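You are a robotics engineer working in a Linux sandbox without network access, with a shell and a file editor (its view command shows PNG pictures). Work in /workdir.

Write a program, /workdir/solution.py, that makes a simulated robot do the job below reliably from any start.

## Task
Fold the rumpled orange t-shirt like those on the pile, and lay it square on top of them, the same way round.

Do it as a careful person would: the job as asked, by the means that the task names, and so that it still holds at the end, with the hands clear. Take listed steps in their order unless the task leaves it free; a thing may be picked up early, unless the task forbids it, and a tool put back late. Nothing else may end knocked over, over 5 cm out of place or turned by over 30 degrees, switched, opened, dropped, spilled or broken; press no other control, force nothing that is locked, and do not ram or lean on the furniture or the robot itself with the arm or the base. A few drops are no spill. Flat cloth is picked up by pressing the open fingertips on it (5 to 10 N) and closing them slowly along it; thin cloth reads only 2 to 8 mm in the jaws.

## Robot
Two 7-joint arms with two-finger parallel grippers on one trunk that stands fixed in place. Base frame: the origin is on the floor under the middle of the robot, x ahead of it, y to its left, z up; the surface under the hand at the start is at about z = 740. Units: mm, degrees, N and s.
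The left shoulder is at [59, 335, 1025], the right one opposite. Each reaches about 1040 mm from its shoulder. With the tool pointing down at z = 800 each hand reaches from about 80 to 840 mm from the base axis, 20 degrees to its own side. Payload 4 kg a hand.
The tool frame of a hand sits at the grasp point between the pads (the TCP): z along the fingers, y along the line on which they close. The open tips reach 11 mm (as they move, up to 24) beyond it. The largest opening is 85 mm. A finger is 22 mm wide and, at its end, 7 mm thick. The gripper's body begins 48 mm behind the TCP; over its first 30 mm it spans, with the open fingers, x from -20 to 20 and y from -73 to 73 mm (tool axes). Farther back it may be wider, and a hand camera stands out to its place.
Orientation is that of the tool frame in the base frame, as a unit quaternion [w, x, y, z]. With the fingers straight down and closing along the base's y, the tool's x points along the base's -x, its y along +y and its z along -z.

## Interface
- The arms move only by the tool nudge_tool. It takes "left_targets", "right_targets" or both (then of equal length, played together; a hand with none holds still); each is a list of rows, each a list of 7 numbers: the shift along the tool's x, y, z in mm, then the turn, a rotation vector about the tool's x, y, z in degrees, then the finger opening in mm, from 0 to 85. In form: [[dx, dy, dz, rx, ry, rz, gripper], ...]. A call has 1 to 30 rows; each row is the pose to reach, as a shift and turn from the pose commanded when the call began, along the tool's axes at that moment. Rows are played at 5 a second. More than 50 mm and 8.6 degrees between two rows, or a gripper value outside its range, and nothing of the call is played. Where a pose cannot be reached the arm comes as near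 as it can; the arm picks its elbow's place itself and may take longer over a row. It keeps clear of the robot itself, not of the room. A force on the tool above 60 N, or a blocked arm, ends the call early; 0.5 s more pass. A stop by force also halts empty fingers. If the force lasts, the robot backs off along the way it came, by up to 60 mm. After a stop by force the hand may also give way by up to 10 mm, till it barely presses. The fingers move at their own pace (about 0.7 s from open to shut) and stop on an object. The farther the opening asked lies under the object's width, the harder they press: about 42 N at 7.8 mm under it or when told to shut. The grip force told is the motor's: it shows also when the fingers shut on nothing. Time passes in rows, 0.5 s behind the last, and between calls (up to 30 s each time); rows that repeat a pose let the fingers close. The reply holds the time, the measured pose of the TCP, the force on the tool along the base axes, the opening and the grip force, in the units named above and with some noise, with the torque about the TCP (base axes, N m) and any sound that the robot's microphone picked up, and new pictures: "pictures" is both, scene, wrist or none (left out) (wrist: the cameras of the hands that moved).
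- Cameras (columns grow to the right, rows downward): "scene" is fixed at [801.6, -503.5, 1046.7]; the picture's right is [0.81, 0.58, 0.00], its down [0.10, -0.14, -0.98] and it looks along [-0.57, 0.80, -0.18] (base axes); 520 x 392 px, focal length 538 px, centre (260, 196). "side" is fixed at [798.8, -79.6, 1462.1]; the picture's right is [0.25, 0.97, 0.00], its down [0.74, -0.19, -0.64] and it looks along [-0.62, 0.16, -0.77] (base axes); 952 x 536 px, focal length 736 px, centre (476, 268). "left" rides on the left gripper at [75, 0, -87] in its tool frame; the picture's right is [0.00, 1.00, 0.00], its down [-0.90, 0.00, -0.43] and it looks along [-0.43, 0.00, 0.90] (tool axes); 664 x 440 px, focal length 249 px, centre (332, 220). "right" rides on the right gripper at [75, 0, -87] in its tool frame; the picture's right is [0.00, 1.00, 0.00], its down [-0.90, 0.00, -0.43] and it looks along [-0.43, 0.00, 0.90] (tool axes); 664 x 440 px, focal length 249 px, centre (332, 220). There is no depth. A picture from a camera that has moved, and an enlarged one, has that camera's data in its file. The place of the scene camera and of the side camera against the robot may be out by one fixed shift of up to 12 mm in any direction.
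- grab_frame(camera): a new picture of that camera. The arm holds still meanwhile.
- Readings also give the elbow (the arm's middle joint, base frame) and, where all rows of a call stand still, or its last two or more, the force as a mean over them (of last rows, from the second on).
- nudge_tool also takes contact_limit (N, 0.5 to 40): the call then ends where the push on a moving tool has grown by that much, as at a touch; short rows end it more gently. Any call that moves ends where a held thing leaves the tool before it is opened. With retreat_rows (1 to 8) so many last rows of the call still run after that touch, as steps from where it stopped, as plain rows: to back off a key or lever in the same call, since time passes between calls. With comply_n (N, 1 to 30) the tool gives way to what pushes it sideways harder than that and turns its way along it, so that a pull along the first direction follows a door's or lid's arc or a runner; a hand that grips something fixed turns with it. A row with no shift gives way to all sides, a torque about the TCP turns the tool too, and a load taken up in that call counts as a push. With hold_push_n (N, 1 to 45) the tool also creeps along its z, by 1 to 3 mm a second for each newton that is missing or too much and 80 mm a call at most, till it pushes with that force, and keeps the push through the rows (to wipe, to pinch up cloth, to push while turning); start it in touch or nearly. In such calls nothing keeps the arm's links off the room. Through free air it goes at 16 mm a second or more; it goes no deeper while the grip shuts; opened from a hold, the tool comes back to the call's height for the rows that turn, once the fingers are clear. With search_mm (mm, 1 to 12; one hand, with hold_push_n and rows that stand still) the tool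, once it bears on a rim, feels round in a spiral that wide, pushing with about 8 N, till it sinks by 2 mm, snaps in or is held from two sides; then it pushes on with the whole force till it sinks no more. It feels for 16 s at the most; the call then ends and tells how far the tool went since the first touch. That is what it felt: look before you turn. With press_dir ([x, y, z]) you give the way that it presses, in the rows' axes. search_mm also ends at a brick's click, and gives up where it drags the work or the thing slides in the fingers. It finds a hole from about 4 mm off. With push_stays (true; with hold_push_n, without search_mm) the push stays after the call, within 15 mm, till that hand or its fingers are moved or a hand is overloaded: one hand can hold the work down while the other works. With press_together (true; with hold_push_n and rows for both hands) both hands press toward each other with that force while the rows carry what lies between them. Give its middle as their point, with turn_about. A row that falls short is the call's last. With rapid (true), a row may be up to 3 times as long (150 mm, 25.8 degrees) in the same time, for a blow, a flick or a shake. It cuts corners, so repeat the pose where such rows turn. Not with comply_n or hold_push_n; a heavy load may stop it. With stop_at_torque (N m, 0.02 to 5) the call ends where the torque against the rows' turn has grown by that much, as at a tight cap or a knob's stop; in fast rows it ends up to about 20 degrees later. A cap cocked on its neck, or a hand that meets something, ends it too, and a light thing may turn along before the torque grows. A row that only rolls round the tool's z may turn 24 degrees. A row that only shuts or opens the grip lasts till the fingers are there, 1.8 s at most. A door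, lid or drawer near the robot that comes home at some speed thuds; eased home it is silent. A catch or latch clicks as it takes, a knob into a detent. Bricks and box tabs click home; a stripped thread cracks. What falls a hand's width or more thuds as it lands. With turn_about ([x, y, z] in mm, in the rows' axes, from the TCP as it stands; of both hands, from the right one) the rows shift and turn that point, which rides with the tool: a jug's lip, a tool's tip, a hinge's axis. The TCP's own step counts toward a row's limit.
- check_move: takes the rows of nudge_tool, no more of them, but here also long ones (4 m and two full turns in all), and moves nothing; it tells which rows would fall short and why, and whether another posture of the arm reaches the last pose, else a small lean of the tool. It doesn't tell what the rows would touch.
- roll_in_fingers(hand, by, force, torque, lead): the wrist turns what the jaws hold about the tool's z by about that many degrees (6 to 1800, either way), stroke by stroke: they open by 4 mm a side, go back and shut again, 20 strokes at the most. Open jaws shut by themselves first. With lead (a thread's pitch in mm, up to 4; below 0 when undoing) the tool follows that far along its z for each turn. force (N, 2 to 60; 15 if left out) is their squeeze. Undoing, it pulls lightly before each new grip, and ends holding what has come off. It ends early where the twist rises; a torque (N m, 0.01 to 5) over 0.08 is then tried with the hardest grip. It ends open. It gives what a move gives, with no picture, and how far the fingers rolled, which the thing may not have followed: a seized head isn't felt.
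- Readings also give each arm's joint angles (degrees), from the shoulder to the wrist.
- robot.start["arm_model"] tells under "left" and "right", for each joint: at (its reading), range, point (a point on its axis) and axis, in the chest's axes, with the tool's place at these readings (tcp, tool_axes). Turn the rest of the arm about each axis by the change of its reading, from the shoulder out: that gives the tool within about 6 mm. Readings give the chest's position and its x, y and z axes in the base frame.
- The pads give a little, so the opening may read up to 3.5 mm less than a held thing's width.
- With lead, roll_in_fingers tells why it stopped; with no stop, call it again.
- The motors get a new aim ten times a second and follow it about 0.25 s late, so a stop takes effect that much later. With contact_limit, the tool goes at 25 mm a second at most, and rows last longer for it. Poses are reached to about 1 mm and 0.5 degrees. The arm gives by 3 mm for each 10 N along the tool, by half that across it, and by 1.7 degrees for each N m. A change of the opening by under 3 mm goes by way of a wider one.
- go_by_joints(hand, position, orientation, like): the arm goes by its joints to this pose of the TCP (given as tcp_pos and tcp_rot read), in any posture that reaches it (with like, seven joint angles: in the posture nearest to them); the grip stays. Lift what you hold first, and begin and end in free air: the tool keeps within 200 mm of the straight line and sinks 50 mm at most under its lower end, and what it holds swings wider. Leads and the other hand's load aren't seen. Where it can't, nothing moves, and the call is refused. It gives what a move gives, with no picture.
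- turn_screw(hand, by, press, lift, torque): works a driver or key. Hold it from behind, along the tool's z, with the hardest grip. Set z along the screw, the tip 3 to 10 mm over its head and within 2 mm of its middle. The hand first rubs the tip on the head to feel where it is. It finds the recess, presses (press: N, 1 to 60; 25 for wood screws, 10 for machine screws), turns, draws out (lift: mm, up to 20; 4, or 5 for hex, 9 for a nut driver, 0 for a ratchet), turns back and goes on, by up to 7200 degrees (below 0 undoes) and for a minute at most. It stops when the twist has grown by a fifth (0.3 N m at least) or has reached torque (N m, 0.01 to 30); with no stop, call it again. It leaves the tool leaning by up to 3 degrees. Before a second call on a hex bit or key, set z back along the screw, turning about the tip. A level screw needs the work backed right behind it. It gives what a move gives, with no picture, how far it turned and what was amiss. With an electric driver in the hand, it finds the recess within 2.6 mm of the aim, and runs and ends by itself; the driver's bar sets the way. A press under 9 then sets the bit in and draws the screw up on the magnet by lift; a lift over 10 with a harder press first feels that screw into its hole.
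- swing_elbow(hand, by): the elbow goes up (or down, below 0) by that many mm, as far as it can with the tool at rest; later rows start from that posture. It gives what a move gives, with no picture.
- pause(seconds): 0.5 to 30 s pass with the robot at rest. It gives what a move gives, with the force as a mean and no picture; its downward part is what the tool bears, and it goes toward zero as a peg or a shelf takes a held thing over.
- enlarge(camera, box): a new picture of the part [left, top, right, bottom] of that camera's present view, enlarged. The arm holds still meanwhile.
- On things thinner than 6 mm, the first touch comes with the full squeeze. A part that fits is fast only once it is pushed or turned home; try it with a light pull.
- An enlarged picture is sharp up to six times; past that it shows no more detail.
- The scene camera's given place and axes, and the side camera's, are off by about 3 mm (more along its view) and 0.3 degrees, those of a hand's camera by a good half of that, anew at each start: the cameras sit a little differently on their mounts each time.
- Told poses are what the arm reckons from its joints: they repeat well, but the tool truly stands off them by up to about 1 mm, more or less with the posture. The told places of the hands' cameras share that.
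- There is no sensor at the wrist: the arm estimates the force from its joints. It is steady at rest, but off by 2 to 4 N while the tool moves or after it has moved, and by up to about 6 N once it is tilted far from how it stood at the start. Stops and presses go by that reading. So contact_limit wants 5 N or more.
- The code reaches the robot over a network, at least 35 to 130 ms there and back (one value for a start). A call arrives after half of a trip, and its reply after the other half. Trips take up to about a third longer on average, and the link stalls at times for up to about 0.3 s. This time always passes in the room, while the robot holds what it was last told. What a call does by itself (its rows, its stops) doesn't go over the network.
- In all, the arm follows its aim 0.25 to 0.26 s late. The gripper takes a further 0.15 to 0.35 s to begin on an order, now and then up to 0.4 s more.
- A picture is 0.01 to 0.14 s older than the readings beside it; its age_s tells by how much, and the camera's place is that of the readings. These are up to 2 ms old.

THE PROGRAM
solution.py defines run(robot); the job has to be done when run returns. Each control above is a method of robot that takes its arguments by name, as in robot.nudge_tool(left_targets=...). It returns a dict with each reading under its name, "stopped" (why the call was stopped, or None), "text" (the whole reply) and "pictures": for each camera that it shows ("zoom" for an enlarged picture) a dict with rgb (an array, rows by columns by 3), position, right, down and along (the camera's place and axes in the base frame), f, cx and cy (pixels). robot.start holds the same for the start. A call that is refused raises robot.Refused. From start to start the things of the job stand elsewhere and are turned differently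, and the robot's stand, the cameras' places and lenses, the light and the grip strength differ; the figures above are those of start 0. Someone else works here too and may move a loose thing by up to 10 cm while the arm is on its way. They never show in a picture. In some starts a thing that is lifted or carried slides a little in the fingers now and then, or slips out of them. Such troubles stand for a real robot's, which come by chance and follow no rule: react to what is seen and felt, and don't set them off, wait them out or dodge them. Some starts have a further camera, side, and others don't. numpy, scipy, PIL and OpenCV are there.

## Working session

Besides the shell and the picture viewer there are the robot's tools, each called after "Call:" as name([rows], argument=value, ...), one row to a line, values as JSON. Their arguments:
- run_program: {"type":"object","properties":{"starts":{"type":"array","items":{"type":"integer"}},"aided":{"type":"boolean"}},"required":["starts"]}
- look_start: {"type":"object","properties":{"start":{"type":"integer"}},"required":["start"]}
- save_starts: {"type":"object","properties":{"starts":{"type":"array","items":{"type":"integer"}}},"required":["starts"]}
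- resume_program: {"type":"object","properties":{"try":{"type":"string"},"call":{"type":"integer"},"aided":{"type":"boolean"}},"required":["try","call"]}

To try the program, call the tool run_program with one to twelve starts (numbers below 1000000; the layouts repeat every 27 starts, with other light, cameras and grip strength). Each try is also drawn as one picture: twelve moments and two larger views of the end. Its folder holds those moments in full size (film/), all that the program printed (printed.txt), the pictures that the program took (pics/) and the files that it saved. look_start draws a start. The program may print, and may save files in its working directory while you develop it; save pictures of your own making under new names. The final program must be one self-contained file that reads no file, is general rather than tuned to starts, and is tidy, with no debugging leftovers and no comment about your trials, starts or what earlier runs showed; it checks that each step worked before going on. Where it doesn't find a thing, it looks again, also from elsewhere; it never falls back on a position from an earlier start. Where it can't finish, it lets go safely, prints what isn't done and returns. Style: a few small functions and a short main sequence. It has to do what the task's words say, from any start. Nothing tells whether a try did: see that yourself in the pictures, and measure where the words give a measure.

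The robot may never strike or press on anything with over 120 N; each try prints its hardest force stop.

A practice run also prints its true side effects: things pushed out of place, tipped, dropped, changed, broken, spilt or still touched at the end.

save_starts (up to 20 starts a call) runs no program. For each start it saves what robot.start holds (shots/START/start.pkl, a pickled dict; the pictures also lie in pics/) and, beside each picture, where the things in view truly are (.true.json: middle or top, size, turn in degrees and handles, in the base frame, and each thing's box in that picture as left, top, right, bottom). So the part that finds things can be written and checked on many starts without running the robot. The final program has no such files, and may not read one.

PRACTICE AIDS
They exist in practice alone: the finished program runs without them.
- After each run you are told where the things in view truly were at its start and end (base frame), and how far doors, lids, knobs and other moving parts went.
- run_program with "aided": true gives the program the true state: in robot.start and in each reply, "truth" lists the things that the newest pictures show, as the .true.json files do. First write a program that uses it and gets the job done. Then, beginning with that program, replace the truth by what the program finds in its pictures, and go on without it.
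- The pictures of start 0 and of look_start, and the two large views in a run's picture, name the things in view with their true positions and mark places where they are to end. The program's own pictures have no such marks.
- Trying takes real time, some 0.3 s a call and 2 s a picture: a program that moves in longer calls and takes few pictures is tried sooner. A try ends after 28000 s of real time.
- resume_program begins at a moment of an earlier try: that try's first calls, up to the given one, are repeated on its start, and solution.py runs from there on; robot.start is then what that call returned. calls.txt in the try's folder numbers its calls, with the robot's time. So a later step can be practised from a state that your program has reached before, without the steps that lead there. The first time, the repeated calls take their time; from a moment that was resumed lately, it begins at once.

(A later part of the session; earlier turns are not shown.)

View /workdir/v/a.png

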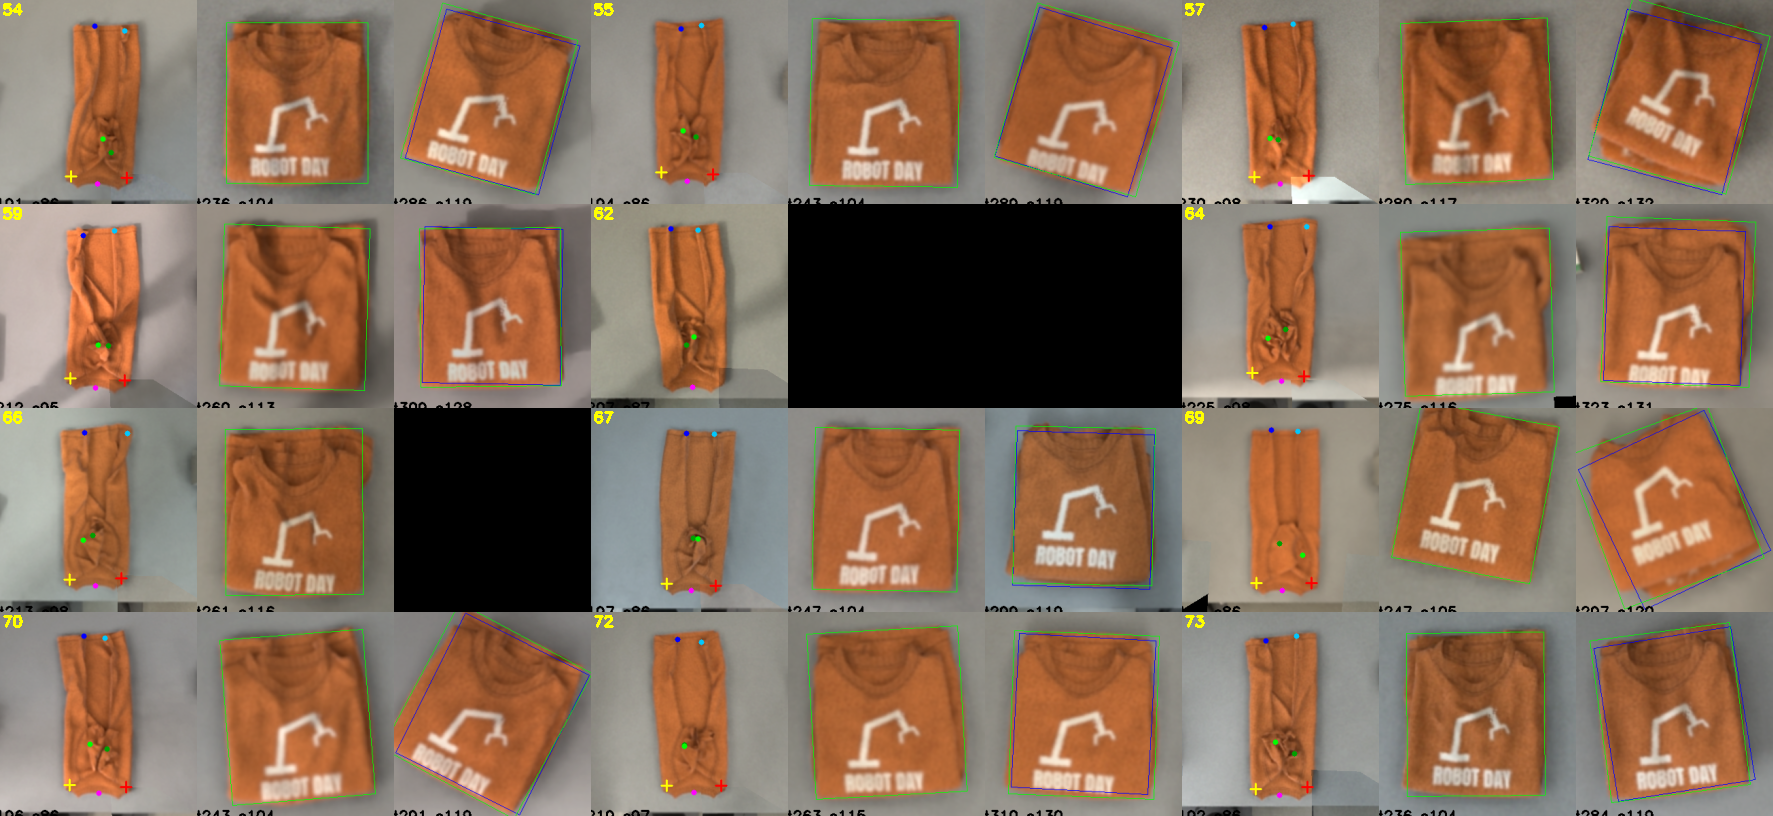

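```bash
cd /workdir && cat build.sh && cat src/1_arms.py src/2_see.py
```

```text
cd /workdir; cat src/[1-4]_*.py src/9_dev.py $1 > solution.py; python3 -c "import ast;ast.parse(open('solution.py').read())" && wc -l solution.py
"""Spread out a rumpled t-shirt, fold it like those on the pile and lay it on top of them.

Lengths are in mm and angles in degrees. A hand's place is that of its shut fingertips; its
tilt is a vector in the table's plane that tells which way the fingers lean, and how far.
"""
from dataclasses import dataclass
from itertools import combinations

import cv2
import numpy as np
from scipy import ndimage
from scipy.spatial.transform import Rotation

HANDS = ("left", "right")
SIDE = {"left": 1, "right": -1}
TABLE = 740.0
TIP = 24.0                              # from the TCP to the shut fingertips
SHOULDER = {hand: np.array([59.0, 335.0 * SIDE[hand], 1025.0]) for hand in HANDS}
UPPER_ARM, FOREARM, HAND = 420.0, 314.0, 334.0
EASY_POSTURE = [0, 15, -25, 55, 10, 100, -30]
FIELDS = {"xy": slice(0, 2), "z": 2, "yaw": 3, "tilt": slice(4, 6), "grip": 6}

BODY_WIDTH, BODY_LENGTH = 334.0, 472.0  # of the flat shirt, without its sleeves
SWING = np.linspace(0, 1, 9)[1:]        # the stages of a swing over a crease
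ATTEMPTS, LAYS = 4, 16

CELL = 2.0                              # size of a cell in the top view of the table
GRID = np.stack(np.mgrid[100:1000:CELL, -900:1000:CELL], -1)


class Setback(Exception):
    """A step did not work."""


class Missed(Setback):
    """A step did not work, but left the shirt fit for another go at it."""


def unit(v):
    return np.asarray(v, float) / max(np.linalg.norm(v), 1e-9)


def distance(a, b):
    return np.linalg.norm(np.subtract(a, b), axis=-1)


def direction(angle):
    return np.array([np.cos(np.radians(angle)), np.sin(np.radians(angle))])


def heading(v):
    return np.degrees(np.arctan2(v[1], v[0]))


def wrapped(angle):
    return (angle + 180) % 360 - 180


@dataclass
class Frame:
    """Axes on the table: the first at `angle` from the base's x, the second to the left of it."""
    origin: np.ndarray
    angle: float

    @property
    def axes(self):
        return np.array([direction(self.angle), direction(self.angle + 90)])

    def at(self, ahead, left=0.0):
        return self.origin + np.array([ahead, left]) @ self.axes

    def local(self, points):
        return (points - self.origin) @ self.axes.T

    def turned(self, angle):
        return Frame(self.origin, self.angle + angle)


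# ---------------------------------------------------------------- moving the arms

def waypoint(pose):
    return {field: pose[part] for field, part in FIELDS.items()}


def nearer_hand(place):
    return "left" if place[1] > 0 else "right"


def leaning(tilt):
    return Rotation.from_rotvec([tilt[1], -tilt[0], 0], degrees=True)


def orientation(pose):
    """At yaw 0 the fingers close along y and the hand's camera is on the far side."""
    return leaning(pose[4:6]) * Rotation.from_euler("xz", [180, pose[3]], degrees=True)


def strain(tip, tilt):
    """1 if the arm is too short for a tip (from its shoulder) at this tilt, -1 if cramped, else 0."""
    lean = np.radians(np.linalg.norm(tilt))
    fingers = np.append(unit(tilt) * np.sin(lean), -np.cos(lean))
    wrist = tip - HAND * fingers
    span, out = np.linalg.norm(wrist), unit(wrist[:2])
    if not 275 < span < 708 + 16 * np.sin(lean):
        return 1 if span > 275 else -1
    forearm = np.arcsin(wrist[2] / span) - np.arccos((span ** 2 + FOREARM ** 2 - UPPER_ARM ** 2) / (2 * span * FOREARM))
    bend = np.degrees(forearm - np.arctan2(fingers[:2] @ out, -fingers[2])) + 90
    sideways = np.degrees(abs(fingers[:2] @ [-out[1], out[0]]))
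    return 1 if np.hypot(bend, sideways / 2) > 105 else -1 if bend + sideways < 18 else 0


def within_reach(hand, pose, along=None):
    """The pose, leant (along a given line, if that helps) as little as the arm needs to reach it."""
    tip, tilt = pose[:3] - SHOULDER[hand], pose[4:6].copy()
    tip *= min(1, 1052 / np.linalg.norm(tip))
    pointing = unit(tip[:2]) * np.degrees(np.arccos(-unit(tip)[2]))
    easier = unit(pointing - tilt)
    if along is not None and abs(easier @ along) > 0.7 and np.linalg.norm(tip[:2]) < 860:
        easier = along * np.sign(easier @ along)
    for _ in range(int(2 * distance(pointing, tilt))):
        if not (way := strain(tip, tilt)):
            break
        tilt += 0.5 * way * easier
    return np.array([*(SHOULDER[hand] + tip), pose[3], *tilt, pose[6]])


def in_steps(starts, ends, step, turn):
    """Poses for each hand from its start to its end, at most `step` and `turn` apart."""
    count = int(max(distance(starts[h][:3], ends[h][:3]) for h in ends) / step) + 1
    while True:
        poses = {h: [within_reach(h, p) for p in np.linspace(starts[h], ends[h], count + 1)[1:]] for h in ends}
        widest = max(np.degrees((orientation(a).inv() * orientation(b)).magnitude())
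                     for h in ends for a, b in zip([starts[h]] + poses[h], poses[h]))
        if widest <= turn or count > 60:
            return poses
        count = int(count * widest / turn) + 1


class Arms:
    """Both arms. A pose is the array x, y, z, yaw, tilt (two numbers), grip."""

    def __init__(self, robot):
        self.robot = robot
        self.reading = robot.start
        self.grip = {h: min(85.0, robot.start[h + "_gripper_width"]) for h in HANDS}
        self.yaw = {h: 0.0 for h in HANDS}

    def call(self, tool, **arguments):
        try:
            self.reading = getattr(self.robot, tool)(**arguments)
        except self.robot.Refused as refusal:
            raise Setback(f"a move was refused: {refusal}")
        dev_call(self, tool, arguments)  #dev
        if self.reading["stopped"] and "contact_limit" not in arguments:
            raise Setback(f"a move was stopped: {self.reading['stopped']}")

    def tool(self, hand):
        turn = Rotation.from_quat(np.roll(self.reading[hand + "_tcp_rot"], -1))
        return np.array(self.reading[hand + "_tcp_pos"], float), turn

    def pose(self, hand):
        tcp, turn = self.tool(hand)
        fingers = turn.apply([0, 0, 1])
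        tilt = unit(fingers[:2]) * np.degrees(np.arccos(min(1.0, -fingers[2])))
        yaw = heading((leaning(tilt).inv() * turn).apply([1, 0, 0]))
        yaw = self.yaw[hand] + wrapped(yaw - self.yaw[hand])
        return np.array([*(tcp + TIP * fingers), yaw, *tilt, self.grip[hand]])

    def place(self, hand):
        return self.pose(hand)[:2]

    def holding(self, least=1.2):
        return [h for h in HANDS if self.grip[h] == 0 and self.reading[h + "_gripper_width"] > least]

    def rows(self, hand, poses):
        tcp, turn = self.tool(hand)
        return [[*turn.inv().apply(p[:3] - orientation(p).apply([0, 0, TIP]) - tcp).tolist(),
                 *(turn.inv() * orientation(p)).as_rotvec(degrees=True).tolist(), float(p[6])] for p in poses]

    def move(self, ways, step=44, **options):
        """Move the hands together through waypoints, each a dict of the FIELDS that change."""
        now = {h: self.pose(h) for h in ways}
        path = {h: [] for h in ways}
        for index in range(max(map(len, ways.values()))):
            goal = {h: now[h].copy() for h in ways}
            for hand, way in ways.items():
                for field, value in way[min(index, len(way) - 1)].items():
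                    goal[hand][FIELDS[field]] = value
                goal[hand] = within_reach(hand, goal[hand])
            for hand, poses in in_steps(now, goal, step, 22 if options.get("rapid") else 8).items():
                path[hand] += poses
            now = goal
        for first in range(0, max(map(len, path.values())), 30):
            part = {h: path[h][first:first + 30] for h in ways}
            for hand in ways:
                self.yaw[hand], self.grip[hand] = part[hand][-1][[3, 6]]
            self.call("nudge_tool", **{h + "_targets": self.rows(h, part[h]) for h in ways}, **options)
            if self.reading["stopped"]:
                return
            if "hold_push_n" not in options and any(distance(part[h][-1][:3], self.pose(h)[:3]) > 20 for h in ways):
                raise Setback("an arm fell short of its aim")

    def rise_to(self, goals):
        """Take empty hands up clear of everything, and then to their waypoints."""
        self.move({h: [dict(z=max(TABLE + 220, self.pose(h)[2])), goals[h]] for h in goals}, step=80, rapid=True)

    def unwind(self, hand, pose):
        """Go to a pose in free air by the joints, into an easy posture."""
        pose = within_reach(hand, pose)
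        turn, self.yaw[hand] = orientation(pose), pose[3]
        self.call("go_by_joints", hand=hand, position=(pose[:3] - turn.apply([0, 0, TIP])).tolist(),
                  orientation=np.roll(turn.as_quat(), 1).tolist(), like=EASY_POSTURE)

    def is_wound_up(self, hand):
        return np.abs(np.subtract(self.reading[hand + "_joint angles"], EASY_POSTURE))[:5].max() > 60

    def picture(self, hand):
        return self.robot.grab_frame(camera=hand)["pictures"][hand]


# ---------------------------------------------------------------- seeing

def colours_at(picture, places, z):
    """What a hand camera shows of a grid of places at height z; NaN where they are hidden."""
    rays = np.dstack([places, np.full(places.shape[:2], z)]) - picture["position"]
    depth = np.maximum(rays @ picture["along"], 1.0)
    right, down = rays @ picture["right"] / depth, rays @ picture["down"] / depth
    column, row = (np.float32(picture[c] + picture["f"] * v - 0.5) for c, v in (("cx", right), ("cy", down)))
    smooth = cv2.GaussianBlur(np.float32(picture["rgb"]) + 1, (0, 0), 0.7)
    colours = cv2.remap(smooth, column, row, cv2.INTER_LINEAR, borderValue=[np.nan] * 3)
    behind_fingers = (down > 0.09) & (abs(right) > 0.3) & (abs(right) < 0.36 + 1.6 * down)
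    colours[behind_fingers | (down > 0.52)] = np.nan
    return colours


def redness(view):
    return (view[..., 0] - view[..., 1]) / view.sum(-1)


def top_view(picture, z):
    """The GRID at height z, in colours relative to the table's."""
    view = colours_at(picture, GRID, z)
    below = view[(abs(GRID - [600, picture["position"][1]]) < [250, 600]).all(-1) & np.isfinite(view[..., 0])]
    return view / np.median(below[redness(below) <= np.percentile(redness(below), 60)], 0)


def disc(radius):
    return cv2.getStructuringElement(cv2.MORPH_ELLIPSE, (2 * int(radius / CELL) + 1,) * 2)


def morph(mask, operation, radius):
    return cv2.morphologyEx(np.uint8(mask), operation, disc(radius)) > 0


def cloth_and_print(pictures, z):
    """Masks of the orange cloth that all pictures agree on, and of the white print on it."""
    views = np.array([top_view(picture, z) for picture in pictures])
    seen = np.array([ndimage.binary_fill_holes(morph(redness(view) > 0.14, cv2.MORPH_CLOSE, 8)) for view in views])
    cloth = morph(seen.any(0) & (seen | np.isnan(views[..., 0])).all(0), cv2.MORPH_OPEN, 6)
    return cloth, (views[..., 2] > 0.9).any(0) & morph(cloth, cv2.MORPH_ERODE, 8)


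def area(mask):
    return mask.sum() * CELL ** 2


def convex_hull(mask):
    corners = cv2.convexHull(cv2.findNonZero(np.uint8(mask)))
    return cv2.fillConvexPoly(np.zeros(mask.shape, np.uint8), corners, 1) > 0


def outline(mask):
    contour = max(cv2.findContours(np.uint8(mask), cv2.RETR_EXTERNAL, cv2.CHAIN_APPROX_NONE)[0], key=len)
    return GRID[contour[:, 0, 1], contour[:, 0, 0]]


@dataclass
class Packet(Frame):
    """A folded shirt. The origin is its middle and the first axis points to its collar."""
    size: np.ndarray
    collar_end: float                   # its width near the collar
    fullness: float                     # the share of its bounding box that it fills
    jut: float                          # how far anything sticks out of its rectangle

    def covers(self, points, margin):
        return (abs(self.local(points)) < self.size / 2 + margin).all(-1)

    def is_like(self, pile, slack):
        """Whether it is square and of the pile's size. A fresh fold is puffier and measures a bit more."""
        return abs(self.size - (13, 9) - pile.size).max() < 18 + slack and self.fullness > 0.82 and self.jut < 12 + slack


def extents(mask, frame, stations):
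    """How far the mask reaches along the frame's first axis, at stations on its second."""
    ahead, left = frame.local(GRID[mask]).T
    return np.array([ahead[abs(left - station) < 3].max(initial=-50) for station in stations])


def fit_packet(mask, printed):
    """The rectangle that fits the mask. The chest print lies at the end away from the collar."""
    middle, box, angle = cv2.minAreaRect(np.float32(outline(mask)))
    collar = middle - GRID[mask & printed].mean(0) if (mask & printed).any() else [1, 0]
    frame = Frame(np.array(middle), wrapped(angle + 90 * np.round((heading(collar) - angle) / 90)))
    mask = mask | (convex_hull(mask) & (frame.local(GRID)[..., 0] < -70))   # white letters may reach the fold
    stations = np.linspace(-0.35, 0.35, 25) * min(box)
    for _ in range(2):
        sides = np.array([extents(mask, frame.turned(turn), stations) for turn in (0, 180, 90, -90)])
        frame = frame.turned(-np.degrees(np.polyfit(stations, sides.mean(0), 1)[0]))
    top, bottom, left, right = np.percentile(sides, 75, axis=1)
    frame.origin, size = frame.at((top - bottom) / 2, (left - right) / 2), np.array([top + bottom, left + right])
    fullness, jut = area(mask) / np.prod(np.add(box, CELL)), (abs(frame.local(outline(mask))) - size / 2).max()
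    return Packet(frame.origin, frame.angle, size, sides[2, 0] + sides[3, -1], fullness, jut)


def find_packets(cloth, printed):
    """A rectangle fitted to each lump of cloth; lumps that barely touch are told apart."""
    cores, count = ndimage.label(ndimage.distance_transform_edt(cloth) * CELL > 50)
    gap, nearest = ndimage.distance_transform_edt(cores == 0, return_indices=True)
    lumps = cores[tuple(nearest)] * (cloth & (gap * CELL < 80))
    return [fit_packet(lumps == k, printed) for k in range(1, count + 1)]


def near_edge(views, cloth):
    """The x of the table's near edge: the last long step in brightness before the cloth."""
    grey = np.log(np.hstack([view.sum(-1)[:, abs(GRID[0, :, 1]) < 300] for view in views]))
    steps = abs(np.ma.median(np.ma.masked_invalid(grey[6:] - grey[:-6]), axis=1)).filled(0)
    xs, first_cloth = GRID[3:-3, 0, 0], GRID[cloth][:, 0].min()
    found = xs[(steps > 0.08) & (xs < first_cloth - 15)]
    return found.max() if len(found) else first_cloth - 15


def free_lane(views, edge, cloth, pile):
    """Right and left bound of the widest stretch of table with nothing but the shirt on it."""
    contrast = np.fmax.reduce([abs(view - np.roll(view, 4, axis)).max(-1) for view in views for axis in (0, 1)])
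    taken = ((contrast > 0.25) & ~morph(cloth, cv2.MORPH_DILATE, 60)) | pile.covers(GRID, 5)
    xs, ys = GRID[:, 0, 0], GRID[0, :, 1]
    free = (taken[(xs > edge + 25) & (xs < edge + 550)].sum(0) < 4) & (abs(ys) < 650)
    lanes, _ = ndimage.label(free)
    return ys[lanes == 1 + np.argmax(np.bincount(lanes)[1:])][[0, -1]]


def find_corners(shirt):
    """Places just inside the corners of the outline."""
    kernel = np.float32(disc(44)) / disc(44).sum()
    rim = outline(shirt)
    cells = tuple(np.int32((rim - GRID[0, 0]) / CELL).T)
    sharpness = ndimage.gaussian_filter1d(0.5 - cv2.filter2D(np.float32(shirt), -1, kernel)[cells], 3, mode="wrap")
    peaks = (sharpness == ndimage.maximum_filter1d(sharpness, 31, mode="wrap")) & (sharpness > 0.03)
    return np.array([inside(shirt, corner, 18) for corner in rim[peaks]])


def inside(shirt, corner, depth):
    points = GRID[shirt]
    return corner + depth * unit(points[distance(points, corner) < 40].mean(0) - corner)


def find_hem(shirt):
    """The end of the outline most like a hem: how well it fits, and its frame, facing the collar."""
    points, depth = GRID[::2, ::2][shirt[::2, ::2]], 170

    def fit(angle):
        frame = Frame(np.zeros(2), angle)
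        ahead, left = frame.local(points).T
        start = np.percentile(ahead, 1) - 3
        left = left[ahead < start + depth]
        common = (abs(left - left.mean()) < BODY_WIDTH / 2).sum()
        both = len(left) + BODY_WIDTH * depth / (2 * CELL) ** 2 - common
        return common / both, Frame(frame.at(start, left.mean()), angle)
    return max(map(fit, range(-180, 180, 2)), key=lambda found: found[0])


def farthest(points, toward):
    return points[np.argmax(points @ toward)]


def flat_frame(shirt, hem):
    """Frame from the neck toward the hem if the body lies flat and whole, else None."""
    rim = hem.local(outline(shirt))
    neck = [farthest(rim[abs(rim[:, 1] - 60 * side) < 60], [1, 0]) for side in (1, -1)]
    origin = hem.at(*np.mean(neck, 0))
    frame = Frame(origin, heading(hem.at(85) - origin))
    ahead, left = np.moveaxis(frame.local(GRID), -1, 0)
    shoulders = np.interp(abs(left), [0, 35, 55, 145, 262], [26, 20, 0, 47, 88])
    body = (ahead > shoulders + 14) & (ahead < BODY_LENGTH - 30) & (abs(left) < 145)
    bounds = (ahead > shoulders - 25) & (ahead < BODY_LENGTH + 20) & (abs(left) < np.where(ahead < 240, 290, 185))
    missing, stray = area(body & ~shirt), area(shirt & ~bounds)
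    note("flat?", missing, stray, neck, frame)  #dev
    whole = missing < 600 and stray < 600 and abs(distance(*neck) - 110) < 35
    return frame if whole and abs(distance(origin, hem.origin) - BODY_LENGTH) < 22 else None
```

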